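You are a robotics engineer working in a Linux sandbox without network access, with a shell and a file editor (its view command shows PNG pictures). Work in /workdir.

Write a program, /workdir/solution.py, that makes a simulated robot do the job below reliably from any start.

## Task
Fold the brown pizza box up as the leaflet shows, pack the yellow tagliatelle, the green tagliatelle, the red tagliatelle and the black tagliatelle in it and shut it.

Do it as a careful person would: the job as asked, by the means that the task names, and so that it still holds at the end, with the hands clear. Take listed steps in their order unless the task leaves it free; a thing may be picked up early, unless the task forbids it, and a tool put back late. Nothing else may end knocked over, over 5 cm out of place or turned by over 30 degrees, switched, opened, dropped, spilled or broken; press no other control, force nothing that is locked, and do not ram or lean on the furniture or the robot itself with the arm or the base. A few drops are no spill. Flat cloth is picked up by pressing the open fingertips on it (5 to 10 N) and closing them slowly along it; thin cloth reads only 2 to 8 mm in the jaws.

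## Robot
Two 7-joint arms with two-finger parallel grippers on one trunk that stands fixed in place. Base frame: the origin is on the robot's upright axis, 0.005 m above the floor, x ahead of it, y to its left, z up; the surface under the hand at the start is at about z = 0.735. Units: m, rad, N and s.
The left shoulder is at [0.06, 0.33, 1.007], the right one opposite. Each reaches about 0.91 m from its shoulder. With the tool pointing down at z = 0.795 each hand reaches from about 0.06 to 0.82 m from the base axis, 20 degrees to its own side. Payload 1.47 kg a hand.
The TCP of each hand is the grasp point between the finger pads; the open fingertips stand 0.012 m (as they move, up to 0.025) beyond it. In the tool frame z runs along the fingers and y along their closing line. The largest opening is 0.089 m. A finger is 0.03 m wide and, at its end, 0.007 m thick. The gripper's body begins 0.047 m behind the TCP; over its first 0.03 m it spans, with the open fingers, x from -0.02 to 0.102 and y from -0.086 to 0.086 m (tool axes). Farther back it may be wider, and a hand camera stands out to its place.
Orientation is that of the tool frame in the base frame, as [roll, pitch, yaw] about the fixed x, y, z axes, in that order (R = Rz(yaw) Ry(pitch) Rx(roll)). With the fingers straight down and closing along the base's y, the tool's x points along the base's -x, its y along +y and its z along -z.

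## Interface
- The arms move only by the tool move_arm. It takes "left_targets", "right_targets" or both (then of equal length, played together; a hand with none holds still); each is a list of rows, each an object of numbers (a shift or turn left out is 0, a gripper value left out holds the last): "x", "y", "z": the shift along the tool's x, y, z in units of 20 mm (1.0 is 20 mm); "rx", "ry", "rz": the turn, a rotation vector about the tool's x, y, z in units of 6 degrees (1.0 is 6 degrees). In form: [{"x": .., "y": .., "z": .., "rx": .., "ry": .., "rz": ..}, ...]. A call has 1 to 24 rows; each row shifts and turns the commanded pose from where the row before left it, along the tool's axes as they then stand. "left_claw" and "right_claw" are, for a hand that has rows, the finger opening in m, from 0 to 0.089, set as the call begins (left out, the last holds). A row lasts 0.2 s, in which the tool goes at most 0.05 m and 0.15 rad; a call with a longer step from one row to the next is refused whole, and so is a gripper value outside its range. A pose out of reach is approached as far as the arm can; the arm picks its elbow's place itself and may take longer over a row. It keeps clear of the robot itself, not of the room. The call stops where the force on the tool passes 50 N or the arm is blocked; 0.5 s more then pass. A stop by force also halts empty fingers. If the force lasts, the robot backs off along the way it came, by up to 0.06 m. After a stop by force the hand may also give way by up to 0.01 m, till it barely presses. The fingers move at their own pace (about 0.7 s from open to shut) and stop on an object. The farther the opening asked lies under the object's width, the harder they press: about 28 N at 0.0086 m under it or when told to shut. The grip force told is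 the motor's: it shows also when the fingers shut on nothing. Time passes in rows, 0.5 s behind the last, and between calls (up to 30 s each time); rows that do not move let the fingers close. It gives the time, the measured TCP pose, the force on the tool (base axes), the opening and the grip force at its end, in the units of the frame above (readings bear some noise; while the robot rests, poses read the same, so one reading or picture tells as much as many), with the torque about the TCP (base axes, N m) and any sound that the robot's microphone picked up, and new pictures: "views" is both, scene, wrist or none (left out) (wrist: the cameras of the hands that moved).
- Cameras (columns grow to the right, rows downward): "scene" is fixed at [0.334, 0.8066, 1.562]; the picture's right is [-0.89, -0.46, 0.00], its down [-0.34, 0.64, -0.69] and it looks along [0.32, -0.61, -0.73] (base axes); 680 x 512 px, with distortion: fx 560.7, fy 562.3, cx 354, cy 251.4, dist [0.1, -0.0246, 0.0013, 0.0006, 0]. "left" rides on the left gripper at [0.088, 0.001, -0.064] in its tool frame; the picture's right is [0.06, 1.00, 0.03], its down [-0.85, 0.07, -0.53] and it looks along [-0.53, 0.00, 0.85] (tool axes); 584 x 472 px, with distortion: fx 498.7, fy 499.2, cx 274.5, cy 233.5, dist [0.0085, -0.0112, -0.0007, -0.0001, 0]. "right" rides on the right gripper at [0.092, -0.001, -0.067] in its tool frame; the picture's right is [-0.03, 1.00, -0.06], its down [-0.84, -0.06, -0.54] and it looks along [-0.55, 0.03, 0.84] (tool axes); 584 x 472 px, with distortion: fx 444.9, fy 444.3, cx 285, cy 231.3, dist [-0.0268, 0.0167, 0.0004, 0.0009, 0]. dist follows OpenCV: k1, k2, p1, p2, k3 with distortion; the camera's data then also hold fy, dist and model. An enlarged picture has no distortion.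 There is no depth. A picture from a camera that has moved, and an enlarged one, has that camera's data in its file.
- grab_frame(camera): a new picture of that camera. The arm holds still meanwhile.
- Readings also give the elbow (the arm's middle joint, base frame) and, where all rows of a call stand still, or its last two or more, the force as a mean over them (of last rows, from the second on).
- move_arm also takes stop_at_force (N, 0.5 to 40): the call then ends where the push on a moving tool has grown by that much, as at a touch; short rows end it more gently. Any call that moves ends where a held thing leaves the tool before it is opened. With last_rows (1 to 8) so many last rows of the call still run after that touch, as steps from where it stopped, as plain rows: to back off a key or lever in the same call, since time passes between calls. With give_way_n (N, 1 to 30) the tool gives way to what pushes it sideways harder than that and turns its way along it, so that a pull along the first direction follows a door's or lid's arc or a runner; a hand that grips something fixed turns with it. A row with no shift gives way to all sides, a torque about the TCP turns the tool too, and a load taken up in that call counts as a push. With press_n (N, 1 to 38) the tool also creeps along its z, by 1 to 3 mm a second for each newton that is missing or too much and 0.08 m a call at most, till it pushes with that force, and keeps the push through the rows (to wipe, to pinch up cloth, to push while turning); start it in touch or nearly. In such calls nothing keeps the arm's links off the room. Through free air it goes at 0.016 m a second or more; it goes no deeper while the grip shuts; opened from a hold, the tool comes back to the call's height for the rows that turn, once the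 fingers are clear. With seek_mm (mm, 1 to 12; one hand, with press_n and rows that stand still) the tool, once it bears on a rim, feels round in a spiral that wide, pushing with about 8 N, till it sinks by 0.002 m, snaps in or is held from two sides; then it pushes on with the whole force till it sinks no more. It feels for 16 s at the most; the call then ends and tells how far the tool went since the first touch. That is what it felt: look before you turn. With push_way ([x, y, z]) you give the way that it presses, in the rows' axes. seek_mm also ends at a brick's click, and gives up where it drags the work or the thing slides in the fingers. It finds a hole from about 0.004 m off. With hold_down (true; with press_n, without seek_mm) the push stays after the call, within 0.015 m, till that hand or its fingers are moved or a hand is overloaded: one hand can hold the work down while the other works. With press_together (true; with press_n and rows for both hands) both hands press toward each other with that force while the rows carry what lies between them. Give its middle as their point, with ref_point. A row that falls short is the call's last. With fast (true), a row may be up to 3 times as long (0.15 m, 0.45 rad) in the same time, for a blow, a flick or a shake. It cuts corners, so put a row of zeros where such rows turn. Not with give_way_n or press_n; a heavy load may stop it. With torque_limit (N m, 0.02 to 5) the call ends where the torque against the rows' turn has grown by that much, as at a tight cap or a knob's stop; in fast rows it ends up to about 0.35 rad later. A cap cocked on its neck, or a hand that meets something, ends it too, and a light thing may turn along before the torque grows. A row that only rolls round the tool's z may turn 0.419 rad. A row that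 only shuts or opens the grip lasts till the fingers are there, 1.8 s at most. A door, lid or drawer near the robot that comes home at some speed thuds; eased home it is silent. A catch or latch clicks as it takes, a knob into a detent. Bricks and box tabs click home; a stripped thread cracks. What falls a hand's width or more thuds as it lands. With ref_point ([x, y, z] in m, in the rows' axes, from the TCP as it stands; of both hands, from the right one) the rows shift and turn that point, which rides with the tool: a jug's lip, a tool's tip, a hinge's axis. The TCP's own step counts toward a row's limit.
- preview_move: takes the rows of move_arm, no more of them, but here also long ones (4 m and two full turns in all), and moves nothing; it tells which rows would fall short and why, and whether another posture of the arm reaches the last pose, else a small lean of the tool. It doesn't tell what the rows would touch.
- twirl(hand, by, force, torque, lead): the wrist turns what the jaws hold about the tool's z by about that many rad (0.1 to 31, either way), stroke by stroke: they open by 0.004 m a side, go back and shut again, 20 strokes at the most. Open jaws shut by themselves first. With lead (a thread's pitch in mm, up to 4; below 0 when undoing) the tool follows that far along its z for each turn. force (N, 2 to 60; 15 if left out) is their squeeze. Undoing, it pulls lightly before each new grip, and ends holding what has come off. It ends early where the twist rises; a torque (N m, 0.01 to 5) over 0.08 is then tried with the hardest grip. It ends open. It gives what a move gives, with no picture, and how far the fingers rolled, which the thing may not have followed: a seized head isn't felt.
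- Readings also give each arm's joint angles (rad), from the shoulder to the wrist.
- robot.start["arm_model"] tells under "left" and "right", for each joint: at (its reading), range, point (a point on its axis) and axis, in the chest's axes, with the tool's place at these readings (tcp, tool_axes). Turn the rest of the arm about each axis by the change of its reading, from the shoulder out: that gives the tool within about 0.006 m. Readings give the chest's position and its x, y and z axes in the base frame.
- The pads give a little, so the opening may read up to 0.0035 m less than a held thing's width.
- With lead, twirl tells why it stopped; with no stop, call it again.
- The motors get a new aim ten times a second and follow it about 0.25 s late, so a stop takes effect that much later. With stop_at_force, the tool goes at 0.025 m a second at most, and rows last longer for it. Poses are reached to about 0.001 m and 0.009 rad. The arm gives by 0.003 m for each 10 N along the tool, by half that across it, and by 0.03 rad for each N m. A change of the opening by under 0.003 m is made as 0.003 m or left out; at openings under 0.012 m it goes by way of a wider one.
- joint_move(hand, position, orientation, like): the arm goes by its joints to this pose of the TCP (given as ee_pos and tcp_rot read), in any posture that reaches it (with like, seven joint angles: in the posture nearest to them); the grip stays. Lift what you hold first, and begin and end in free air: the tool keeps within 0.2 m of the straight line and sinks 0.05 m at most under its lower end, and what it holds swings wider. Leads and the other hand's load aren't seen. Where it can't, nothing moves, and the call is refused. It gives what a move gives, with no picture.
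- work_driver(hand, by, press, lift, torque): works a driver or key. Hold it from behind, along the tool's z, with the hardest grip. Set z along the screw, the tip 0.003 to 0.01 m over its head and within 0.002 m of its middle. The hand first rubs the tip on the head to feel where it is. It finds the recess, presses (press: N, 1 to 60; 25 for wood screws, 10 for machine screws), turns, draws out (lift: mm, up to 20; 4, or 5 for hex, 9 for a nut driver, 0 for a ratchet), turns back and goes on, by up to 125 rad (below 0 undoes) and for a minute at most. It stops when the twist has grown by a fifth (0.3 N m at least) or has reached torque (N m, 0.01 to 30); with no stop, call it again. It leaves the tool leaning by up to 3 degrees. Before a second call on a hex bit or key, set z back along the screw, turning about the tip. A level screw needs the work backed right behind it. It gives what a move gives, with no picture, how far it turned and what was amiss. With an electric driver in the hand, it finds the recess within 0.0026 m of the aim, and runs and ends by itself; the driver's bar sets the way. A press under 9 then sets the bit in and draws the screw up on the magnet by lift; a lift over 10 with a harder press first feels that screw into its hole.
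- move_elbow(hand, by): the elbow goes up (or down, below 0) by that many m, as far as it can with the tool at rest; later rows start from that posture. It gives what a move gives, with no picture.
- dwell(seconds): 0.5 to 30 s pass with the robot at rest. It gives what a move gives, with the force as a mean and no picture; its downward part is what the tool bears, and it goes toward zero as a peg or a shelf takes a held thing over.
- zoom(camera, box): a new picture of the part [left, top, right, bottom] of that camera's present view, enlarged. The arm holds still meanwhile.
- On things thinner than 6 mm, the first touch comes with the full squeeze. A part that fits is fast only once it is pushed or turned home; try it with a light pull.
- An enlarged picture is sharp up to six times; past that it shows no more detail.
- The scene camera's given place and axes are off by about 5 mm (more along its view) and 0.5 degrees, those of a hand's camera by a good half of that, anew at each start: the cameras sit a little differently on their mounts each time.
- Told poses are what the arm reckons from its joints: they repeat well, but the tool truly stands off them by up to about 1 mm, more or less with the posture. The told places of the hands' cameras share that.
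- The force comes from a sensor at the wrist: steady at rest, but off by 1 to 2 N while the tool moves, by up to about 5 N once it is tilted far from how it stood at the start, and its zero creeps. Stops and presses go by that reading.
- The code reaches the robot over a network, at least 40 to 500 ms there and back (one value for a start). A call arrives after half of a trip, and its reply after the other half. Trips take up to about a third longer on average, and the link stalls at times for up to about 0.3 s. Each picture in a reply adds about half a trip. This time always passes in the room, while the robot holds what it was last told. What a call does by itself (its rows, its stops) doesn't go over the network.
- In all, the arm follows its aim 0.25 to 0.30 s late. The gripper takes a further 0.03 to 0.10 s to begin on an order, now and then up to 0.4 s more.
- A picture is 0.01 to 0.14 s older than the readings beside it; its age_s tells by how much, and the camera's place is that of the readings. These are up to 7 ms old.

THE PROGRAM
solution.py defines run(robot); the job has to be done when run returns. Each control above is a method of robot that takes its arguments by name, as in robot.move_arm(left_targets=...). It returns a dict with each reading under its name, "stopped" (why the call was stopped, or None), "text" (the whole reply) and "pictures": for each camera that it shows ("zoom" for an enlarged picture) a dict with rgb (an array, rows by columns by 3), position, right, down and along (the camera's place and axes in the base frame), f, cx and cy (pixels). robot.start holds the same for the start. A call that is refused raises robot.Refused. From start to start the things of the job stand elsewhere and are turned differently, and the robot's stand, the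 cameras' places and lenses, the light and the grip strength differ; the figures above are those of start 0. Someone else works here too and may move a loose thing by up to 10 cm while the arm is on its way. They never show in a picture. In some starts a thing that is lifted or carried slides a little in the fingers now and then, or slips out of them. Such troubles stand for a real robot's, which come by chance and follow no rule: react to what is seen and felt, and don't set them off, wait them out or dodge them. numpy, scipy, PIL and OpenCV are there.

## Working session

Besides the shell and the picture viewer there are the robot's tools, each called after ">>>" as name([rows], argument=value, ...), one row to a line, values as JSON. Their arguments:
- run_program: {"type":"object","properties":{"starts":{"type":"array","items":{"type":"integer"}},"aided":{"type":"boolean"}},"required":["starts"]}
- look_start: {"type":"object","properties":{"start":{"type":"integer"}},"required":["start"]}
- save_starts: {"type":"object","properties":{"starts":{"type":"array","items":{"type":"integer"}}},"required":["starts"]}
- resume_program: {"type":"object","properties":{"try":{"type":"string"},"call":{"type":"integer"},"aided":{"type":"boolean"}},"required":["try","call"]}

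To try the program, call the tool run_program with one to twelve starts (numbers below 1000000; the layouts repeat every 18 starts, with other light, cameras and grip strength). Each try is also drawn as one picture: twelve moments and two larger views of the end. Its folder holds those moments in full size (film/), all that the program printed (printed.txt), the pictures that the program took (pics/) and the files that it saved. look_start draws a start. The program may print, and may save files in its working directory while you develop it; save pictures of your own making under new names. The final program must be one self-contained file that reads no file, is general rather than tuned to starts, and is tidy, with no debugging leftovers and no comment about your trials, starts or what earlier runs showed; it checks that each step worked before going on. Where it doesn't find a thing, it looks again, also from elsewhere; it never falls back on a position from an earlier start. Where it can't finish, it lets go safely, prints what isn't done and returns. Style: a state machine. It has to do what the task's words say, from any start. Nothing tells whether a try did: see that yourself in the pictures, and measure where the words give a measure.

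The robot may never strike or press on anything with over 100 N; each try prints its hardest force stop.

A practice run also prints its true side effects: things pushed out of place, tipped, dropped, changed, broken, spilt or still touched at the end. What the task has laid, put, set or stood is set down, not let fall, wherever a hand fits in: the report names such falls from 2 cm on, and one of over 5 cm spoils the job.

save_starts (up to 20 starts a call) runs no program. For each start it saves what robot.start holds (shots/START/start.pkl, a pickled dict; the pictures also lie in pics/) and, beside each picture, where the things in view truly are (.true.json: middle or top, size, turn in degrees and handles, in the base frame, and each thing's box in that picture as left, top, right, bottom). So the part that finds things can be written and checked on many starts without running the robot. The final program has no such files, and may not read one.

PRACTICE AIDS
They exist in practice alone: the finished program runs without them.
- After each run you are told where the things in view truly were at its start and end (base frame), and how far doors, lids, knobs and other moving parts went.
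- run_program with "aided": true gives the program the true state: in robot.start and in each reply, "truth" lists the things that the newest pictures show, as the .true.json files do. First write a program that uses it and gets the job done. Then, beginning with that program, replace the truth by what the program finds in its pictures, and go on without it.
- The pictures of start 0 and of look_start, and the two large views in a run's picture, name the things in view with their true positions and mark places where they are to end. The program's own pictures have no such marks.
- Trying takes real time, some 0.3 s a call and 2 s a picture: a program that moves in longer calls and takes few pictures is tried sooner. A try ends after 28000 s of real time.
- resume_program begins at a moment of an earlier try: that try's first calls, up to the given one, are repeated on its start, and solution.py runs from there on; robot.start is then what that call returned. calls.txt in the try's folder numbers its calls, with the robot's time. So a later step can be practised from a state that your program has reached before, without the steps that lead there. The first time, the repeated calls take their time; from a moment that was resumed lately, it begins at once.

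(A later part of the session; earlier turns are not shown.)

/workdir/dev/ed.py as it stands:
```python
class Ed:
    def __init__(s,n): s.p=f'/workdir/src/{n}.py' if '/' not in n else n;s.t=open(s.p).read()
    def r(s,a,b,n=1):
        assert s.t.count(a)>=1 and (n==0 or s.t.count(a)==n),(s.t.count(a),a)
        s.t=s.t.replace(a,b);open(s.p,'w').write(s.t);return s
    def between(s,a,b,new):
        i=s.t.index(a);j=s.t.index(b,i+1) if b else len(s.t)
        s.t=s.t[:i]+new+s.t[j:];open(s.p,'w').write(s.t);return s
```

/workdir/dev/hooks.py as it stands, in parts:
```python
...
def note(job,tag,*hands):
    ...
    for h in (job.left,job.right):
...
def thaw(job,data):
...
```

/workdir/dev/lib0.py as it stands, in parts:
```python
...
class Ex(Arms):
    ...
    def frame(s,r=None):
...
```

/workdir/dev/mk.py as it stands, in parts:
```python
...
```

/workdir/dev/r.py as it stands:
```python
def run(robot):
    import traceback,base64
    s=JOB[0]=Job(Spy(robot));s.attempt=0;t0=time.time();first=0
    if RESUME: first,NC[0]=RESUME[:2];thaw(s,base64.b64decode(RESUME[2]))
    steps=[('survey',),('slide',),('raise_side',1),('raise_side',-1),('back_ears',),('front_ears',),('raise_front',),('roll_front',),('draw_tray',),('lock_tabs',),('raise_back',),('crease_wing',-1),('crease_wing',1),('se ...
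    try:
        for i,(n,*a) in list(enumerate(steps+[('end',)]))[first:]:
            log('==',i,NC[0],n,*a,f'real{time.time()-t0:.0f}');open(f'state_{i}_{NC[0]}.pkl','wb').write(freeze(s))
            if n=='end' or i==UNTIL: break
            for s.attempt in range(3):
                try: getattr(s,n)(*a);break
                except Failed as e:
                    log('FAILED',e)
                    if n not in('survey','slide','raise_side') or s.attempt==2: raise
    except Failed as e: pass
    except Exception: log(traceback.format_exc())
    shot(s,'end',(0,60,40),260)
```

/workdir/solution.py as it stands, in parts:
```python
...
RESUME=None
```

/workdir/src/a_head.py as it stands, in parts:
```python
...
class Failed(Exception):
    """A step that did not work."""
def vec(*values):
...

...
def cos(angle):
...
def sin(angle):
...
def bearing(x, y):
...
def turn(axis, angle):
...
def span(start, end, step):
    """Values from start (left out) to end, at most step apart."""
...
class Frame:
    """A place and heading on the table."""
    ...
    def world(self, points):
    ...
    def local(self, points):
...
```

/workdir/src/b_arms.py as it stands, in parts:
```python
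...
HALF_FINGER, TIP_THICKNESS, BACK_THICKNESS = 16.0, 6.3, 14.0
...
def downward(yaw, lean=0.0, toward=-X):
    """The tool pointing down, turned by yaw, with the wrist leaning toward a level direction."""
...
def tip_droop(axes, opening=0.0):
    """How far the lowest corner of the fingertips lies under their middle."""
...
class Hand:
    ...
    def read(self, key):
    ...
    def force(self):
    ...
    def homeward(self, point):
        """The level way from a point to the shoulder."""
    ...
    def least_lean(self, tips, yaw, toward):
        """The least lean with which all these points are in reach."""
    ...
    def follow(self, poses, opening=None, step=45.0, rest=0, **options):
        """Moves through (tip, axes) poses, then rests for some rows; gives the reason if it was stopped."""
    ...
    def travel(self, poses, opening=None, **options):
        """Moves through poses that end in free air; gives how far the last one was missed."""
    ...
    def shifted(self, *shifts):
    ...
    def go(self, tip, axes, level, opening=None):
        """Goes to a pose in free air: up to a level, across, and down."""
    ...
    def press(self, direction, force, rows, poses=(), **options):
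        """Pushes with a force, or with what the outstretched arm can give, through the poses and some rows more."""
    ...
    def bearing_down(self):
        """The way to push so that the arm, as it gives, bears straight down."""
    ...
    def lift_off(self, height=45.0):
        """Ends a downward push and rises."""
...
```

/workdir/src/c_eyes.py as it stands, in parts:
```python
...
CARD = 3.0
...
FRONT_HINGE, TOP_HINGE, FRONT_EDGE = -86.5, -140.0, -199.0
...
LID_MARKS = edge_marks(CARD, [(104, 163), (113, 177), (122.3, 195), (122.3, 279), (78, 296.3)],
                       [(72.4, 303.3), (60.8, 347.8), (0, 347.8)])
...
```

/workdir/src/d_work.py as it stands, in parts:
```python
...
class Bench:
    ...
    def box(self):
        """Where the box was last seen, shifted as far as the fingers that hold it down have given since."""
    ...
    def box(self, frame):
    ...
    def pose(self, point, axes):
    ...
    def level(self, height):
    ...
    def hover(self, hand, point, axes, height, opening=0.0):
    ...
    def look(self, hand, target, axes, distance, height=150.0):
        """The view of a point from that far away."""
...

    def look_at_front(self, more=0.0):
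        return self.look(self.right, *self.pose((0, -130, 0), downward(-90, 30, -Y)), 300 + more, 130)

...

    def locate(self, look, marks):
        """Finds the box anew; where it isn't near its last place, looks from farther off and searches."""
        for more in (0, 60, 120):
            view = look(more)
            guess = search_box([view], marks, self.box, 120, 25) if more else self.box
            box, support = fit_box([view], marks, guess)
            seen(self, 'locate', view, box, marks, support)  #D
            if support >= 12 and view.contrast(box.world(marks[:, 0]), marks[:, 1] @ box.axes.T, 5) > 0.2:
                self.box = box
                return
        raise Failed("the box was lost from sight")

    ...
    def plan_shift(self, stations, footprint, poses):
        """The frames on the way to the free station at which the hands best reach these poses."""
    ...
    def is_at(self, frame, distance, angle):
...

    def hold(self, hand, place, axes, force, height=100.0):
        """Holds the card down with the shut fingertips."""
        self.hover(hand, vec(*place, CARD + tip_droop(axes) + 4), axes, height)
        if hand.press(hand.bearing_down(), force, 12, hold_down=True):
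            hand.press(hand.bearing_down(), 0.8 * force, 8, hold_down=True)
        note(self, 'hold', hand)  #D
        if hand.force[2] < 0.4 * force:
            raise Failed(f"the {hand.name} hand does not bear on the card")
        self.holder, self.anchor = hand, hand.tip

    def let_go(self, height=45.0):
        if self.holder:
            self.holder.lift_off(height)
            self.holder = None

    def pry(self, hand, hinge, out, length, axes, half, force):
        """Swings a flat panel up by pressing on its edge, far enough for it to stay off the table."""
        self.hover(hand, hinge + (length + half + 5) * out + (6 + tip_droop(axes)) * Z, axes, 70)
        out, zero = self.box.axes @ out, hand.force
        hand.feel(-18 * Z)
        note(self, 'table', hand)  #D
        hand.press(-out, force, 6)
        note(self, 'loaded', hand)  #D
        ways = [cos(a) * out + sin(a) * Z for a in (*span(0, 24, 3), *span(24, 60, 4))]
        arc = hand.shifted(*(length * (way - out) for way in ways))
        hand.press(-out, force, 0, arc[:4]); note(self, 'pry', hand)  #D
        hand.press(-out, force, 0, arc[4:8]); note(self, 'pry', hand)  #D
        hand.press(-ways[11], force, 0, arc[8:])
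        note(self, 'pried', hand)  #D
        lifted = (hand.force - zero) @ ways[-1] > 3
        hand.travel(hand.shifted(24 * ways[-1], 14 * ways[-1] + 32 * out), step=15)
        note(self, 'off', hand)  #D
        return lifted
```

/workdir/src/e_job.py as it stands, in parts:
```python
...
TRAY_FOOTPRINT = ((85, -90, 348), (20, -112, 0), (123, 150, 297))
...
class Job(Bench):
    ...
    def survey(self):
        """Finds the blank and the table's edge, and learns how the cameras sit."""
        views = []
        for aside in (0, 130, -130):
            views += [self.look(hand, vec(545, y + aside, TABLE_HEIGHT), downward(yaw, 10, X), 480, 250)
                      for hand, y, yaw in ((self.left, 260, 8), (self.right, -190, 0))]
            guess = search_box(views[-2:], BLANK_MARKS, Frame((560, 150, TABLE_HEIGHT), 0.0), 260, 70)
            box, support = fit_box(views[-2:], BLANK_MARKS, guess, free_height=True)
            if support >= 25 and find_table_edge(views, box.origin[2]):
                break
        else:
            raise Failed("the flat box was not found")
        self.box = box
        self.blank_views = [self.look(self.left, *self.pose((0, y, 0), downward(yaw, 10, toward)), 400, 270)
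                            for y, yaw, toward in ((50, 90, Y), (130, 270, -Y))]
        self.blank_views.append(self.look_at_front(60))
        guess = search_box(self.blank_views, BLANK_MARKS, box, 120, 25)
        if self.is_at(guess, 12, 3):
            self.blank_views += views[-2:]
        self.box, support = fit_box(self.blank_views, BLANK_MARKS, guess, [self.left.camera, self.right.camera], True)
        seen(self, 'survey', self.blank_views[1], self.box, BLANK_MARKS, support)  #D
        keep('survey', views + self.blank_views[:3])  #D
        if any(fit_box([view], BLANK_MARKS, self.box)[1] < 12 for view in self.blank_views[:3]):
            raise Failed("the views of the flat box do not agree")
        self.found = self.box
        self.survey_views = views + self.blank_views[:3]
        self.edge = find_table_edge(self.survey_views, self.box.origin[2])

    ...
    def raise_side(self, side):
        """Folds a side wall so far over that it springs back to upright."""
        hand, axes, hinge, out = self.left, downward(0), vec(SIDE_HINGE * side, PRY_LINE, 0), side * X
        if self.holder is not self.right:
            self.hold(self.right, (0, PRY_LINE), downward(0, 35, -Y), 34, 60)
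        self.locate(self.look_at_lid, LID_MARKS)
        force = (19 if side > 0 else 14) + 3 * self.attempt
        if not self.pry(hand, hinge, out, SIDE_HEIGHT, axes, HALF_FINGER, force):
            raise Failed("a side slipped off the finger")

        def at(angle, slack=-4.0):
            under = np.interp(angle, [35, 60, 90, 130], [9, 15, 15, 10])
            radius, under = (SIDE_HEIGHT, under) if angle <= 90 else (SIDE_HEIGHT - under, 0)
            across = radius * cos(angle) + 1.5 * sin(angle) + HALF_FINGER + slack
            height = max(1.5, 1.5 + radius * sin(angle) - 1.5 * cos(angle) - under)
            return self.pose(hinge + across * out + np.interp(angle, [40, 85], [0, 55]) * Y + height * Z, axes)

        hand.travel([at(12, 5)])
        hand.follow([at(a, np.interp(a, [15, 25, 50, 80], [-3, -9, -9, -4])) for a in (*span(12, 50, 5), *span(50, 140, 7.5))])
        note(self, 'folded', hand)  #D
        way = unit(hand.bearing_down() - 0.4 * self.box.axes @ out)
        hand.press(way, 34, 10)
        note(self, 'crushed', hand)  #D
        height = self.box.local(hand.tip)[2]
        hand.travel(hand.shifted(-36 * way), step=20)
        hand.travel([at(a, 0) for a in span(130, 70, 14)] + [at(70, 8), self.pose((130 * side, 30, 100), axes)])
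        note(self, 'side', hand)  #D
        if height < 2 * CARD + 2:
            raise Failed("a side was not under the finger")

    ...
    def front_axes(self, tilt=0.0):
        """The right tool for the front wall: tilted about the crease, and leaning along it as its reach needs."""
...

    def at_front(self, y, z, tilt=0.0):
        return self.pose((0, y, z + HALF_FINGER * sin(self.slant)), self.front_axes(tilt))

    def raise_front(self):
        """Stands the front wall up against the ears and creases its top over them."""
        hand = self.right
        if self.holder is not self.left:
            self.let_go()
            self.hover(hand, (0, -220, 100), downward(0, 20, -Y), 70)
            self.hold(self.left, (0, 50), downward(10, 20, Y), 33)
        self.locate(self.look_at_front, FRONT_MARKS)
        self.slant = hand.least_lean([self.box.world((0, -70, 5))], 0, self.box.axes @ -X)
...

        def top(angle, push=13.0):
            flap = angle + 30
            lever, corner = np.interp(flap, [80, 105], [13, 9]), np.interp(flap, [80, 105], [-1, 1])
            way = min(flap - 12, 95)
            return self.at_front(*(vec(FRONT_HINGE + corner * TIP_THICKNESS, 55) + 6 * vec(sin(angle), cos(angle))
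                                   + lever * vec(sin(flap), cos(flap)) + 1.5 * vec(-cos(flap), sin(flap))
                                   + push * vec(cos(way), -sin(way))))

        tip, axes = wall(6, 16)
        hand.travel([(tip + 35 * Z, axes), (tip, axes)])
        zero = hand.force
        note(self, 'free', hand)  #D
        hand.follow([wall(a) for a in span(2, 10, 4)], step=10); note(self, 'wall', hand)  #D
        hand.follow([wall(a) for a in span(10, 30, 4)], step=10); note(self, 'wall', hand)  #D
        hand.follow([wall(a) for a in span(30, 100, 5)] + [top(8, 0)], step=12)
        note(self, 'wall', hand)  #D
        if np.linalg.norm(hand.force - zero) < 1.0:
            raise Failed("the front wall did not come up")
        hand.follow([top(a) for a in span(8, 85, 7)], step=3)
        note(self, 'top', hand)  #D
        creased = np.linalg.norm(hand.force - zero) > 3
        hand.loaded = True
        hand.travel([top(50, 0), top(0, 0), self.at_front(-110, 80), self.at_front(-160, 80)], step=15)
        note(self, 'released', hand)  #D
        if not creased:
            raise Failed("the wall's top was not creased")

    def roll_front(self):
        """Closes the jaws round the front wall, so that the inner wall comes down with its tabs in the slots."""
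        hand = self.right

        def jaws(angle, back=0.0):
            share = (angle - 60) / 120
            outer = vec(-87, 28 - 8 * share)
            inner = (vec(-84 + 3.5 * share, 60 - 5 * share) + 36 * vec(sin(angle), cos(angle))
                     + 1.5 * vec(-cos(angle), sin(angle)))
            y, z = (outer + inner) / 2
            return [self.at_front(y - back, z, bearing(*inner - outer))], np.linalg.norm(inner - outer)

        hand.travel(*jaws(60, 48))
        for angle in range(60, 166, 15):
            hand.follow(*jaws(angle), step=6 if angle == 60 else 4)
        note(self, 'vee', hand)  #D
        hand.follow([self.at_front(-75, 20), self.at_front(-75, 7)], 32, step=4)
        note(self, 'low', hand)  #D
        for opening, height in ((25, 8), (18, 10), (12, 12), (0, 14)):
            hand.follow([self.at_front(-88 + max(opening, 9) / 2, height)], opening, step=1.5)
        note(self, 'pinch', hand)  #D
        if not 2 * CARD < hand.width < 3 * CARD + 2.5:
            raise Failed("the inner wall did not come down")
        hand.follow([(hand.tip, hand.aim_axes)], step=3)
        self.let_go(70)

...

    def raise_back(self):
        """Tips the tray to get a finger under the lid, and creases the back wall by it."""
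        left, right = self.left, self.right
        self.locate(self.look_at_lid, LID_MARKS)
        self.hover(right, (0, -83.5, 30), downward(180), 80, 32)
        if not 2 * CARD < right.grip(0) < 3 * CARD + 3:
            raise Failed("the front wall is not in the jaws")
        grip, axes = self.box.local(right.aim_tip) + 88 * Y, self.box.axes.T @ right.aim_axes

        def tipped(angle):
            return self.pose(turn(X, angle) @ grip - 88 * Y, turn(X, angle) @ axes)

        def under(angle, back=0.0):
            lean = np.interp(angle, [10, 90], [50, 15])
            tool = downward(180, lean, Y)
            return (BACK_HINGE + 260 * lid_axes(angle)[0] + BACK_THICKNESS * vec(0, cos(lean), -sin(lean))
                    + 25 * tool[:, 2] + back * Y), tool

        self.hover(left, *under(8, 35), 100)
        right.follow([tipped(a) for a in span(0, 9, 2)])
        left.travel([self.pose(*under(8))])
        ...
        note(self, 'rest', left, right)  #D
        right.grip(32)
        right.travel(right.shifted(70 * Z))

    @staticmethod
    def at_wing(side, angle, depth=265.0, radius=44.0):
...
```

```bash
cd /workdir; ls runs | tail -12; cat runs/036_start7/log.txt | tail -45
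```

```text
033_start2
033_start3
033_start4
033_start5
033_start6
033_start7
033_start8
035_start11
035_start4
035_start7
036_start4
036_start7
72 t144 folded l(-65.8 -4.5 30.4) F(-7.3 0.3 3.5) Ls=135 
73 t147 crushed l(-56.0 -4.7 15.6) F(-10.4 -0.8 22.6) LBe=-73 LFe=-73 Ls=160 
75 t150 side l(-130.0 29.8 100.2) F(0.4 -0.3 0.0) LBe=-34 LFe=-34 Ls=82 
== 4 75 back_ears real167
77 locate err(-0.2 1.1)0.4 moved (4 -0) -1.2 sup35 c0.90
79 t160 ear l(60.2 48.5 31.7) F(-0.5 0.2 -0.2) RBe=168 
80 t163 rest 0.6 l(59.3 117.7 84.6) F(0.0 -0.1 0.2) RBe=88 
82 t171 ear l(-60.5 49.0 31.6) F(1.1 -0.2 0.3) LBe=168 
83 t174 rest 1.2 l(-59.6 116.9 85.6) F(-0.1 -0.1 0.3) LBe=88 
== 5 83 front_ears real194
86 t180 hold r(-0.9 -176.0 4.5) F(-0.3 -1.0 16.3) err(-3.2 0.9)0.4 
88 locate err(0.5 1.3)0.6 moved (-4 -0) -0.3 sup35 c0.88
90 t190 ear l(-59.9 -48.4 32.4) F(0.8 -0.4 0.3) rF(-1 -1 20) LFe=162 Ls=72 
91 t193 rest 0.8 l(-59.7 -117.3 85.0) F(0.0 0.0 0.2) LFe=85 
93 t201 ear l(60.4 -48.0 31.8) F(-0.4 -0.3 0.5) RFe=161 Rs=73 
94 t204 rest 0.5 l(59.3 -116.9 85.1) F(0.1 -0.1 0.3) RFe=84 
96 t207 nudge l(95.5 1.0 42.6) F(3.6 1.1 0.0) rF(0 2 17) err(-1.2 0.8)0.6 Rs=92 
99 t213 nudge l(-95.8 0.2 41.5) F(-3.1 0.2 1.1) err(0.3 1.1)0.6 Ls=92 Rs=84 
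== 6 100 raise_front real239
104 t224 hold l(-0.9 50.6 4.2) F(-4.5 0.9 31.0) rF(0 1 1) err(0.5 1.3)-0.4 Ls=83 
108 locate err(-0.3 -4.2)-0.1 moved (1 6) -0.2 sup16 c1.00
111 t233 table r(-0.8 -210.9 1.6) F(0.4 0.5 0.4) lF(-4 1 35) 
112 t235 loaded r(0.4 -204.8 1.6) F(-1.9 -11.7 5.0) err(0.2 -4.3)0.9 
113 t236 pry r(0.9 -203.7 11.0) F(-0.6 -18.4 2.4) lF(-5 5 38) I=5 T=5 
114 t238 pry r(0.7 -199.2 24.4) F(-1.7 -17.2 4.9) I=13 T=12 
115 t240 pried r(0.2 -161.7 53.7) F(0.2 -4.3 7.3) I=69 
116 t242 off r(-1.1 -197.8 62.5) F(0.7 0.4 0.5) I=32 T=-0 
117 t244 free r(0.2 -220.1 1.3) F(0.5 -0.4 1.4) 
118 t245 wall r(-0.0 -204.5 4.4) F(-0.4 -6.0 3.8) I=36 
119 t246 wall r(-0.6 -180.4 32.1) F(0.1 -0.5 -0.2) F=8 I=44 T=5 
120 t250 wall r(-0.3 -82.4 76.0) F(-1.0 -0.4 5.5) F=70 I=73 RFe=86 T=12 
121 t254 top r(-0.0 -62.6 46.1) F(0.1 1.4 7.5) err(0.5 -4.2)0.9 F=89 I=119 LFe=89 Ls=85 RFe=89 
122 t257 released r(-0.4 -159.4 79.6) F(0.3 0.6 0.6) F=45 I=60 LFe=85 Ls=83 RFe=85 T=2 
== 7 122 roll_front real281
   ! 125 stopped in row 2 (right hand): the held thing left the tool; the commanded pose is now the measured one
131 t271 vee r(0.7 -77.6 29.8) F(-3.3 -4.7 16.3) w26.7 lF(-1 3 35) err(-0.0 -4.1)-0.1 F=90 I=119 LFe=90 Ls=85 RFe=90 Rs=85 T=28 
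132 t272 low r(0.6 -73.9 9.3) F(0.7 -1.0 4.9) w34.1 I=124 T=22 
136 t279 pinch r(-0.4 -86.0 8.2) F(2.3 -2.6 -6.8) w9.3 I=121 Ls=88 Rs=88 T=58 
== 8 138 draw_tray real312
station (115 158 0) 1 -> (110 70 0) 0 cost 564 gap 60
144 locate err(-9.6 -10.1)-1.0 moved (12 -5) 0.6 sup14 c0.50
== 9 144 lock_tabs real326
146 t299 home r(-13.7 -93.8 4.1) F(-1.4 -0.4 13.6) w9.3 lF(0 -0 0) err(-14.5 -12.4)-0.0 I=119 T=60 
   ! 147 stopped in row 2 (right hand): the force on the tool passed its limit at 50 N (the readings are from after the stop); the commanded pose is now the measured one
FAILED the right hand was stopped on its way
```

```bash
cd /workdir; sed -n '132,150p' runs/036_start7/all.txt | cut -c1-330; grep -n "" runs/036_start7/calls.txt | sed -n '136,148p' | cut -c1-300
```

```text
132 move_arm t272.5 lF(-1.7 3.8 35.6) r[6] (456 78 768) F(0.7 -1.0 4.9) w34 q(-1.7 -0.8 2.3 1.8 0.7 0.9 0.4) box(459 148 736)-3 F=90 I=124 LBe=88 LFe=90 Ls=86 RBe=88 RFe=90 Rs=86 T=22 
133 move_arm t273.9 lF(-1.8 4.0 35.9) r[1] (456 76 766) F(2.3 -1.3 -0.5) w30 q(-1.7 -0.8 2.3 1.8 0.7 0.9 0.4) box(459 148 736)-3 F=90 I=126 LBe=88 LFe=90 Ls=86 RBe=88 RFe=90 Rs=86 T=26 
134 move_arm t275.7 lF(-1.7 3.8 35.9) r[3] (456 72 766) F(2.5 -1.7 -2.7) w22 q(-1.7 -0.8 2.3 1.8 0.7 0.9 0.4) box(459 148 736)-3 F=90 I=124 LBe=88 LFe=90 Ls=87 RBe=88 RFe=90 Rs=87 T=39 
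135 move_arm t277.5 lF(-1.8 3.8 36.0) r[3] (455 69 766) F(1.9 -1.9 -6.6) w15 q(-1.7 -0.8 2.3 1.8 0.7 0.9 0.4) box(459 148 736)-3 F=90 I=123 LBe=88 LFe=90 Ls=87 RBe=88 RFe=90 Rs=87 T=50 
136 move_arm t279.1 lF(-2.1 3.9 36.7) r[2] (455 66 768) F(2.2 -2.7 -6.8) w9 q(-1.7 -0.8 2.3 1.8 0.7 0.9 0.4) box(459 148 737)-3 F=90 I=121 LBe=88 LFe=90 Ls=88 RBe=88 RFe=90 Rs=88 T=58 
137 move_arm t280.3 lF(-1.7 3.8 35.8) r[3] (455 66 766) F(0.8 -2.7 0.9) w9 q(-1.7 -0.8 2.3 1.8 0.7 0.9 0.4) box(459 148 736)-3 F=90 I=121 LBe=88 LFe=90 Ls=88 RBe=88 RFe=90 Rs=88 T=59 
138 move_arm t282.2 l[6] (460 202 843) F(0.6 0.2 0.2) w0 q(1.8 -0.5 -1.6 2.5 -0.2 0.6 -2.7) box(459 149 736)-3 F=90 I=120 LBe=88 LFe=90 Ls=88 RBe=88 RFe=90 Rs=88 T=59 
139 move_arm t284.3 l[7] (467 350 909) F(0.3 -0.3 0.1) w0 q(1.1 -0.3 -1.1 2.4 -0.3 1.0 -2.3) box(459 149 736)-3 F=90 I=120 LBe=88 LFe=90 Ls=88 RBe=88 RFe=90 Rs=88 T=59 
140 move_arm t288.2 r[16] (443 -20 766) F(0.5 0.3 0.7) w9 q(-1.6 -0.6 2.3 2.1 0.7 0.7 0.2) box(448 61 736)-3 F=90 I=120 LBe=88 LFe=90 Ls=88 RBe=88 RFe=90 Rs=88 T=60 
141 move_arm t290.2 r[1] (443 -21 766) F(0.6 0.2 0.5) w35 q(-1.6 -0.6 2.3 2.1 0.7 0.7 0.2) box(447 49 736)-3 F=88 I=104 LBe=88 LFe=89 Ls=88 RBe=88 RFe=89 Rs=88 T=44 
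142 move_arm t291.8 r[2] (443 -22 841) F(0.4 0.1 0.2) w33 q(-1.5 -0.5 2.1 2.1 0.5 0.9 0.4) box(447 48 804)-4 tilt4 F=88 I=107 LBe=88 LFe=89 Ls=88 RBe=88 RFe=89 Rs=88 T=42 
143 move_arm t293.2 l[4] (379 264 950) F(0.5 -0.1 0.0) w89 q(1.0 -0.7 -0.7 2.5 -0.5 1.2 -2.3) box(447 48 803)-4 tilt5 B=-2 F=88 I=107 LBe=88 LFe=89 Ls=88 RBe=88 RFe=89 Rs=88 T=42 
144 grab_frame tNone box(447 48 803)-4 tilt5 B=-2 F=88 I=107 LBe=88 LFe=89 Ls=88 RBe=88 RFe=89 Rs=88 T=42 taken
145 move_arm t294.7 r[2] (453 -24 820) F(0.3 0.3 0.2) w9 q(-1.5 -0.5 2.1 2.1 0.6 0.8 0.3) box(457 57 789)-3 tilt1 F=90 I=121 LBe=88 LFe=90 Ls=88 Lid=-2 RBe=88 RFe=90 Rs=88 T=58 
146 move_arm t298.6 r[16] (438 -36 763) F(-4.8 -2.1 39.4) w9 q(-1.6 -0.6 2.2 2.2 0.8 0.7 0.2) box(442 46 737)-3 F=90 I=119 LBe=88 LFe=90 Ls=88 RBe=88 RFe=90 Rs=88 T=60 
147 move_arm t299.5 r[3] (438 -37 764) F(0.2 -0.4 4.9) w9 q(-1.6 -0.6 2.2 2.2 0.8 0.7 0.2) box(442 45 737)-3 F=90 I=119 LBe=88 LFe=90 Ls=88 RBe=88 RFe=90 Rs=88 T=60 stopped in row 2 (right hand): the force on the tool passed its limit at 50 N (the readings are from after the stop); the commanded pose is now the measured one
148 zoom tNone box(442 45 737)-3 F=90 I=119 LBe=88 LFe=90 Ls=88 RBe=88 RFe=90 Rs=88 T=60 2.61 times; it has an f, cx and cy of its own
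136:136 279.1 s move_arm
137:137 280.3 s move_arm
138:138 282.2 s move_arm
139:139 284.3 s move_arm
140:140 288.2 s move_arm
141:141 290.2 s move_arm
142:142 291.8 s move_arm
143:143 293.2 s move_arm
144:144 293.4 s grab_frame
145:145 294.7 s move_arm
146:146 298.6 s move_arm
147:147 299.5 s move_arm
148:148 299.6 s zoom
```

```bash
cd /workdir; grep -A16 "== 6" runs/036_start4/log.txt; grep -E "table|loaded|pry|pried|locate|off" runs/036_start7/log.txt | head -24
```

```text
== 6 92 raise_front real222
96 t203 hold l(-1.2 50.6 2.8) F(-4.1 0.7 28.7) rF(0 0 -0) Ls=85 
100 locate err(0.5 -0.9)-0.1 moved (1 1) -0.0 sup16 c1.00
103 t214 table r(0.3 -208.6 4.3) F(1.0 0.4 1.4) lF(-4 0 36) 
104 t216 loaded r(1.7 -203.5 4.3) F(-3.4 -11.2 5.7) 
105 t217 pry r(2.0 -202.6 12.5) F(-1.8 -16.9 2.0) err(0.3 -1.7)-0.1 I=5 T=4 
106 t218 pry r(2.5 -196.9 26.9) F(-2.3 -16.6 4.9) lF(-3 4 35) err(0.2 -1.3)0.9 I=14 T=12 
107 t221 pried r(2.4 -152.8 56.1) F(2.7 -2.5 7.1) I=81 T=8 
108 t222 off r(-1.5 -190.2 62.1) F(0.1 -0.1 0.1) I=38 T=0 
109 t223 free r(1.7 -219.4 7.0) F(0.2 -0.5 -0.3) 
110 t224 wall r(-1.8 -201.8 7.6) F(0.4 -0.0 -0.4) 
111 t226 wall r(-1.0 -181.8 36.0) F(0.4 -0.8 -0.5) F=6 I=48 T=4 
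112 t230 wall r(-1.4 -84.6 75.6) F(0.2 -0.0 0.2) I=38 T=-0 
FAILED the front wall did not come up
25 locate err(-0.3 1.5)0.3 moved (10 -4) 4.1 sup43 c0.45
35 locate err(0.1 1.4)0.2 moved (4 -2) 1.3 sup43 c0.45
40 locate err(0.4 1.4)0.3 moved (-0 -0) -0.0 sup35 c0.87
42 t82 table l(155.2 -59.8 0.2) F(0.1 -0.1 0.3) rF(-2 -1 36) 
43 t84 loaded l(149.7 -58.8 5.5) F(12.1 -0.8 -0.6) err(-0.5 1.2)0.3 Rs=5 
44 t85 pry l(147.8 -58.2 15.4) F(17.7 -0.8 -1.8) err(-0.8 1.1)1.3 Rs=16 
45 t87 pry l(122.5 -60.5 22.0) F(0.1 0.0 0.0) Rs=2 
46 t89 pried l(59.0 -60.0 12.4) F(-0.0 0.1 0.2) 
47 t90 off l(98.6 -60.0 24.2) F(0.1 -0.1 0.4) 
FAILED a side slipped off the finger
49 locate err(-0.2 0.5)0.7 moved (-1 1) 0.6 sup35 c0.87
51 t99 table l(154.9 -59.9 0.2) F(0.0 0.0 0.1) 
52 t101 loaded l(149.3 -59.2 7.3) F(13.1 -1.1 0.1) Rs=9 
53 t102 pry l(146.5 -58.5 18.5) F(19.7 -0.9 0.6) rF(-6 -2 39) err(-0.8 0.8)0.7 Rs=22 
54 t104 pry l(140.5 -59.0 29.8) F(16.3 0.6 3.9) Rs=36 
55 t106 pried l(106.1 -59.5 51.6) F(7.4 2.1 14.5) Rs=81 
56 t108 off l(135.1 -60.8 50.7) F(-0.1 -0.2 0.1) Rs=40 
63 locate err(-0.3 0.8)0.2 moved (-1 -0) 0.5 sup35 c0.87
65 t129 table l(-156.5 -61.5 -12.2) F(0.1 -0.2 0.1) 
66 t131 loaded l(-148.5 -58.9 -13.6) F(-8.9 0.0 2.7) rF(-3 0 36) err(0.7 1.3)0.2 
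67 t132 pry l(-147.8 -58.2 -5.0) F(-11.2 -0.3 -2.8) err(1.1 0.5)0.2 Ls=9 
68 t134 pry l(-145.1 -57.9 5.3) F(-13.2 -0.7 -2.1) rF(2 2 34) err(1.2 0.4)-0.8 Ls=20 
69 t136 pried l(-119.9 -58.0 33.1) F(-7.5 0.5 2.8) err(3.3 1.1)-0.8 Ls=62 
70 t138 off l(-154.6 -59.0 45.7) F(0.0 -0.1 0.0) Ls=28 
```

```bash
cd /workdir; cat > /tmp/e.py <<'EOF'
exec(open('/workdir/dev/ed.py').read())
w=Ed('d_work')
w.between('    def look_at_front','    def locate','''    def look_down(self, hand, target, distance):
        home = hand.homeward(target)
        return self.look(hand, target, downward(bearing(*home[:2]), 30, home), distance, 130)

    def look_into_tray(self, more=0.0):
        return self.look_down(self.left, self.box.world((0, 0, 55)), 290 + more)

''')
w.between('    def hold(','    def let_go','''    def hold(self, hand, place, axes, force, height=100.0):
        """Holds the card down with the shut fingertips; the other hand then lets go."""
        self.hover(hand, vec(*place, CARD + tip_droop(axes) + 4), axes, height)
        if hand.press(hand.bearing_down(), force, 12, hold_down=True):
            hand.press(hand.bearing_down(), 0.8 * force, 8, hold_down=True)
        note(self, 'hold', hand)  #D
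        if hand.force[2] < 0.4 * force:
            raise Failed(f"the {hand.name} hand does not bear on the card")
        self.let_go()
        self.holder, self.anchor = hand, hand.tip

''')
w.r('''        if self.holder:
            self.holder.lift_off(height)
            self.holder = None
''','''        if self.holder:
            self.sighted, hand, self.holder = self.box, self.holder, None
            hand.lift_off(height)
''')
w.between('        hand.press(-out, force, 6)',"        note(self, 'pried'",'''        hand.press(-out, force, 10)
        note(self, 'loaded', hand)  #D

        def way(angle):
            return cos(angle) * out + sin(angle) * Z

        for start, end, push in ((0, 18, 8), (18, 36, 34), (36, 54, 56)):
            hand.press(-way(push), force, 0, hand.shifted(*(length * (way(a) - way(start)) for a in span(start, end, 3))))
            note(self, 'pry', hand)  #D
''')
w.r("        note(self, 'pried', hand)  #D\n","").r("ways[-1]","way(60)",0)
j=Ed('e_job')
j.r("self.look_at_front(60)","self.look_down(self.right, self.box.world((0, -110, 0)), 370)")
j.r("force = (19 if side > 0 else 14) + 3 * self.attempt","force = (21 if side > 0 else 14) + 2 * self.attempt")
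j.between('    def raise_front','        def top(','''    def pry_front(self):
        hand = self.right
        if self.holder is not self.left:
            self.locate(self.look_at_lid, LID_MARKS)
            self.hold(self.left, (0, 50), downward(10, 20, Y), 33)
        self.slant = hand.least_lean([self.box.world((0, -70, 5))], 0, self.box.axes @ -X)
        self.hover(hand, (0, -220, 100), downward(0, 20, -Y), 70)
        if not self.pry(hand, TOP_HINGE * Y, -Y, TOP_HINGE - FRONT_EDGE, self.front_axes(), TIP_THICKNESS,
                        19 + 2 * self.attempt):
            raise Failed("the front wall slipped off the finger")

    def raise_front(self):
        """Stands the front wall up against the ears and creases its top over them."""
        hand = self.right

        def wall(angle, slack=0.0):
            """The finger weaves as it slides toward the top crease, or friction would fold the inner wall first."""
            weave = 35 * sin(np.interp(angle, [62, 98], [0, 360]))
            tilt = np.interp(angle, [10, 28, 70, 98], [0, 30, 30, 0])
            radius = np.interp(angle, [25, 45, 62, 98], [103 - 5 * self.attempt, 97 - 4 * self.attempt, 97, 87])
            out, up = (radius * vec(cos(angle), sin(angle)) + (BACK_THICKNESS + slack) * vec(cos(tilt), -sin(tilt))
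                       - 14 * vec(sin(tilt), cos(tilt)))
            return self.at_front(FRONT_HINGE - out, max(1.5, up), tilt, weave)

''')
j.r('''    def at_front(self, y, z, tilt=0.0):
        return self.pose((0, y,''','''    def at_front(self, y, z, tilt=0.0, x=0.0):
        return self.pose((x, y,''')
j.between("        hand.follow([wall(a) for a in span(2, 10","        if np.linalg.norm(hand.force - zero) < 1.0",'''        for start, end in ((2, 10), (10, 30), (30, 62), (62, 98)):
            hand.follow([wall(a) for a in span(start, end, 3)], step=12)
            note(self, 'wall', hand)  #D
''')
j.r("for a in span(8, 85, 7)], step=3)","for a in span(0, 85, 7)], step=3)")
j.r("self.at_front(-110, 80), self.at_front(-160, 80)]","self.at_front(-110, 80), self.at_front(-165, 80)]")
j.between("        hand.follow([(hand.tip, hand.aim_axes)], step=3)","    def raise_back",'''        hand.follow([self.at_front(-81, 5)], 15, step=2)
        note(self, 'eased', hand)  #D
        hand.follow([self.at_front(-83, 5)], 40, rest=2)
        hand.travel(hand.shifted(75 * hand.aim_axes @ -Z))
        note(self, 'off', hand)  #D

    def pinch_front(self):
        """Takes the tray by its front wall; gives the fingertips' pose in its frame."""
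        hand = self.right
        self.slant = hand.least_lean([self.box.world((0, -83.5, 30))], 0, self.box.axes @ -X)
        hand.go(*self.at_front(-83.5, 30), self.level(85), 32)
        if not 2 * CARD < hand.grip(0) < 3 * CARD + 3:
            self.drop_front()
            raise Failed("the front wall is not in the jaws")
        return self.box.local(hand.aim_tip), self.box.axes.T @ hand.aim_axes

    def drop_front(self):
        self.right.grip(32)
        self.right.travel(self.right.shifted(60 * Z))

    def draw_tray(self):
        """Draws the tray by its front wall to where the left hand reaches round the lid."""
        left, right = self.left, self.right
        way = self.plan_shift(
            [Frame(self.edge.world((110, y, 0)), self.edge.yaw + yaw) for y in range(0, 420, 10) for yaw in range(0, 31, 5)],
            TRAY_FOOTPRINT, [(left, *self.at_wing(1, 0, 370)), (left, vec(90, 360, 100), downward(180, 70, Y)),
                             (right, (32, 32, 5), downward(0))])
        if not self.holder:
            self.locate(self.look_at_lid, LID_MARKS)
        grip, axes = self.pinch_front()
        self.let_go(70)
        self.hover(left, (0, 200, 150), downward(40), 120)
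        right.follow([(frame.world(grip), frame.axes @ axes) for frame in way])
        self.box = way[-1]
        self.drop_front()
        self.locate(self.look_at_lid, LID_MARKS)
        if not self.is_at(way[-1], 15, 4):
            raise Failed("the tray did not come along")

    def lock_tabs(self):
        hand = self.right
        for x in (0, 45, -45):
            if self.link.clicks >= 2:
                return
            self.hover(hand, (x, -82, 62), downward(180), 75)
            for _ in range(4):  #D
                hand.press(hand.bearing_down(), 14 + 6 * _, 8); note(self, 'home', hand)  #D
            hand.press(hand.bearing_down(), 37, 16)
            note(self, 'home', hand)  #D
            hand.lift_off(25)
        if self.link.clicks < 2:
            raise Failed("the tabs did not click home")

''')
j.between("        self.hover(right, (0, -83.5, 30), downward(180), 80, 32)","        def under(",'''        grip, axes = self.pinch_front()

        def tipped(angle):
            return self.pose(turn(X, angle) @ (grip + 88 * Y) - 88 * Y, turn(X, angle) @ axes)

''')
j.r('''        right.grip(32)
        right.travel(right.shifted(70 * Z))
''','''        self.drop_front()
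''')
Ed('/workdir/dev/r.py').r("('raise_front',)","('pry_front',),('raise_front',)").r("'raise_side')","'raise_side','pry_front')")
EOF
python3 /tmp/e.py; python3 dev/mk.py 11 036_start7 6
```

```text
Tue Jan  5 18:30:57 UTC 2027
resume 036_start7 call 100
```

```bash
cd /workdir; cat > dev/mk.py <<'EOF'
"""mk.py [until] [run:step[:as_step[:nth]] ...]"""
import sys,glob,base64,py_compile,os
os.chdir('/workdir');a=sys.argv[1:];res=[]
for x in a[1:]:
    r,st,*m=x.split(':')
    f=sorted(glob.glob(f'runs/{r}/state_{st}_*.pkl'),key=lambda x:int(x[:-4].split('_')[-1]))[int(m[1]) if len(m)>1 else 0];call=int(f[:-4].split('_')[-1])
    res.append((int(m[0] if m else st),call,base64.b64encode(open(f,'rb').read()).decode()));print('resume',r,'call',call)
t=''.join(open(f).read() for f in ['src/a_head.py','src/c_eyes.py','src/b_arms.py','dev/hooks.py',*sorted(glob.glob('src/[d-z]_*.py')),'dev/r.py'])
open('solution.py','w').write(t+f"\nUNTIL={a[0] if a else 99}\nRESUME={res!r}\n");py_compile.compile('solution.py',doraise=True);os.system('date')
EOF
python3 - <<'EOF'
exec(open('/workdir/dev/ed.py').read())
Ed('/workdir/dev/r.py').r("    if RESUME: first,NC[0]=RESUME[:2];thaw(s,base64.b64decode(RESUME[2]))","""    if RESUME:
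        r=min(RESUME,key=lambda r:sum(np.linalg.norm(pickle.loads(base64.b64decode(r[2]))[1][h.name][0]['aim']-h.tcp) for h in(s.left,s.right)))
        first,NC[0]=r[:2];thaw(s,base64.b64decode(r[2]))""")
EOF
python3 dev/mk.py 11 036_start7:6 036_start4:6
```

```text
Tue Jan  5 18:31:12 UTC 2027
resume 036_start7 call 100
resume 036_start4 call 92
```

>>> resume_program(try="036_start7", call=100, aided=true)

```text
start 7: the program ran to its end; ended at 256 s after 21 calls; force stops 1, the hardest at 50 N; side effects: gift box is still touched; picture: runs/037_start7/film.png
truly, at the start (base frame, m): brown pizza box middle [0.502, 0.117, 0.736], turned 21.0 degrees; tagliatelle middle [0.445, -0.412, 0.747], turned 85.0 degrees; brown pizza box inside top [0.501, 0.119, 0.737], turned 21.0 degrees; tagliatelle middle [0.543, -0.268, 0.747], turned 114.0 degrees; tagliatelle middle [0.523, -0.202, 0.747], turned -39.0 degrees; tagliatelle middle [0.42, -0.135, 0.747], turned 63.0 degrees; brown pizza box front wall middle [0.542, 0.011, 0.736], turned to -0.0 degrees (shut 90.0, open 0.0); brown pizza box wall top middle [0.553, -0.017, 0.736], turned to -0.0 degrees (shut 90.0, open 0.0); brown pizza box inner wall middle [0.563, -0.044, 0.736], turned to -0.0 degrees (shut 90.0, open 0.0); black salt vial middle [0.587, -0.449, 0.789], turned 49.0 degrees; brown pizza box right front ear middle [0.643, 0.05, 0.736], turned to -0.0 degrees (shut 90.0, open 0.0); brown pizza box left front ear middle [0.441, -0.027, 0.736], turned to -0.0 degrees (shut 90.0, open 0.0); brown pizza box right side middle [0.603, 0.156, 0.736], turned to -0.0 degrees (shut 90.0, open 0.0); brown pizza box left side middle [0.401, 0.078, 0.736], turned to -0.0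 degrees (shut 90.0, open 0.0); red salt vial middle [0.484, -0.547, 0.789], turned 156.0 degrees; pizza box leaflet middle [0.828, 0.086, 0.867], turned -74.0 degrees
truly, at the end (base frame, m): brown pizza box middle [0.459, 0.151, 0.736], turned -2.0 degrees; tagliatelle middle [0.445, -0.412, 0.747], turned 85.0 degrees; brown pizza box inside top [0.459, 0.153, 0.737], turned -2.0 degrees; tagliatelle middle [0.543, -0.268, 0.747], turned 114.0 degrees; tagliatelle middle [0.523, -0.202, 0.747], turned -39.0 degrees; tagliatelle middle [0.42, -0.135, 0.747], turned 63.0 degrees; brown pizza box left back ear middle [0.407, 0.238, 0.766], turned to 88.0 degrees (shut 90.0, open 0.0); brown pizza box back wall middle [0.464, 0.264, 0.736], turned to 0.0 degrees (shut 90.0, open 0.0); brown pizza box right back ear middle [0.518, 0.233, 0.766], turned to 88.0 degrees (shut 90.0, open 0.0); brown pizza box left front ear middle [0.4, 0.068, 0.766], turned to 85.0 degrees (shut 90.0, open 0.0); brown pizza box right front ear middle [0.511, 0.063, 0.766], turned to 84.5 degrees (shut 90.0, open 0.0); brown pizza box front wall middle [0.454, 0.038, 0.736], turned to -0.0 degrees (shut 90.0, open 0.0); brown pizza box left side middle [0.374, 0.155, 0.762], turned to 83.0 degrees (shut 90.0, open 0.0); brown pizza box right side middle [0.543, 0.148, 0.763], turned to 83.8 degrees (shut 90.0, open 0.0); brown pizza box wall top middle [0.453, 0.008, 0.736], turned to 0.0 degrees (shut 90.0, open 0.0); brown pizza box inner wall middle [0.452, -0.021, 0.736], turned to 0.1 degrees (shut 90.0, open 0.0)
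truly, parts that move: brown pizza box front wall turns from 90 (shut) to 0 (open) degrees: -0 at the start, -0.2 to 0.8 on the way, -0 at the end; brown pizza box wall top turns from 90 (shut) to 0 (open) degrees: -0 at the start, -0.1 to 1.1 on the way, 0 at the end; brown pizza box inner wall turns from 90 (shut) to 0 (open) degrees: -0 at the start, -0 to 1.2 on the way, 0.1 at the end; brown pizza box right front ear turns from 90 (shut) to 0 (open) degrees: -0 at the start, -75.5 to 160.8 on the way, 84.5 at the end; brown pizza box left front ear turns from 90 (shut) to 0 (open) degrees: -0 at the start, -73.2 to 161.6 on the way, 85 at the end; brown pizza box right side turns from 90 (shut) to 0 (open) degrees: -0 at the start, -0 to 160.9 on the way, 83.8 at the end; brown pizza box left side turns from 90 (shut) to 0 (open) degrees: -0 at the start, -0 to 160.3 on the way, 83 at the end; brown pizza box back wall turns from 90 (shut) to 0 (open) degrees: -0 at the start, -0.4 to 0.1 on the way, 0 at the end
```

```bash
cd /workdir; cat runs/037_start7/log.txt; tail -9 runs/037_start7/all.txt | cut -c1-200; ls runs/037_start7
```

```text
== 6 100 pry_front real0
102 locate err(0.1 1.3)0.7 moved (0 -0) -0.1 sup35 c0.89
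104 t223 hold l(-0.6 50.2 4.2) F(-4.3 0.1 30.9) rF(2 1 18) err(0.0 1.3)0.7 LBe=88 LFe=85 Ls=83 RBe=88 RFe=84 Rs=84 
109 t233 table r(0.4 -209.7 -0.3) F(0.2 0.5 0.4) lF(-5 0 37) err(0.5 1.3)-0.3 
110 t235 loaded r(1.2 -199.5 -0.2) F(-1.6 -13.1 5.8) err(1.0 1.9)0.7 
   ! 111 stopped in row 5 (left hand): the force on the tool passed its limit at 50 N (the readings are from after the stop); the commanded pose is now the measured one
111 t237 pry r(1.6 -199.6 5.7) F(0.1 0.5 0.5) lF(-0 1 4) err(1.0 2.5)0.7 
112 t239 pry r(1.6 -161.4 2.5) F(0.5 -0.6 2.6) 
113 t241 pry r(1.6 -139.4 2.6) F(0.3 -2.2 5.3) 
114 t242 off r(1.2 -177.3 12.5) F(0.3 0.4 0.4) 
== 7 114 raise_front real30
115 t243 free r(-0.2 -218.5 1.1) F(0.3 0.3 0.3) 
116 t246 wall r(-0.4 -202.2 4.1) F(0.4 0.4 0.5) 
117 t248 wall r(-0.8 -179.9 32.7) F(0.5 0.5 0.5) 
118 t251 wall r(-0.6 -137.9 67.1) F(0.7 0.5 0.9) 
119 t255 wall r(-0.1 -88.6 72.6) F(0.4 0.5 0.5) 
FAILED the front wall did not come up
113 move_arm t240.7 lF(0.0 1.0 3.6) r[6] (453 10 761) F(0.2 -2.2 5.3) w0 q(0.1 0.6 0.6 2.0 -0.5 0.7 1.1) box(459 151 736)-2 LBe=88 LFe=85 Ls=83 RBe=88 RFe=84 Rs=84 
114 move_arm t242.2 lF(-0.3 1.1 3.7) r[4] (451 -28 771) F(0.3 0.4 0.4) w0 q(0.0 0.5 0.6 2.1 -0.5 0.7 1.1) box(459 151 736)-2 LBe=88 LFe=85 Ls=83 RBe=88 RFe=84 Rs=84 
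115 move_arm t243.4 lF(-0.7 1.0 4.0) r[3] (447 -70 760) F(0.3 0.3 0.3) w0 q(-0.0 0.4 0.6 2.2 -0.5 0.6 1.0) box(459 151 736)-2 LBe=88 LFe=85 Ls=83 RBe=88 RFe=84 Rs=84 
116 move_arm t245.7 lF(0.1 0.6 3.5) r[4] (448 -54 763) F(0.4 0.4 0.5) w0 q(-0.0 0.5 0.6 2.2 -0.5 0.6 1.0) box(459 151 736)-2 LBe=88 LFe=85 Ls=83 RBe=88 RFe=84 Rs=84 
117 move_arm t247.8 lF(0.2 0.5 3.5) r[7] (448 -43 788) F(0.5 0.5 0.5) w0 q(-0.6 0.6 1.1 2.4 -0.2 0.2 0.5) box(459 151 736)-2 LBe=88 LFe=85 Ls=83 RBe=88 RFe=84 Rs=84 
118 move_arm t250.6 lF(0.4 0.3 3.4) r[11] (450 -2 823) F(0.7 0.5 0.9) w0 q(-0.6 0.6 1.1 2.4 -0.2 0.2 0.6) box(459 151 736)-2 LBe=88 LFe=85 Ls=83 RBe=88 RFe=84 Rs=84 
119 move_arm t255.4 lF(0.1 0.0 3.4) r[20] (454 60 831) F(0.4 0.5 0.5) w0 q(0.2 0.5 0.7 1.9 -0.4 0.9 1.1) box(459 151 736)-2 LBe=88 LFe=85 Ls=83 RBe=88 RFe=84 Rs=84 
120 grab_frame tNone box(459 151 736)-2 LBe=88 Ls=83 RBe=88 Rs=84 taken
121 zoom tNone box(459 151 736)-2 LBe=88 LFe=85 Ls=83 RBe=88 Rs=84 2.52 times; it has an f, cx and cy of its own
all.txt
calls.txt
film
film.png
log.txt
pics
printed.txt
s121_end.png
solution.py
state_6_100.pkl
state_7_114.pkl
v102.pkl
```

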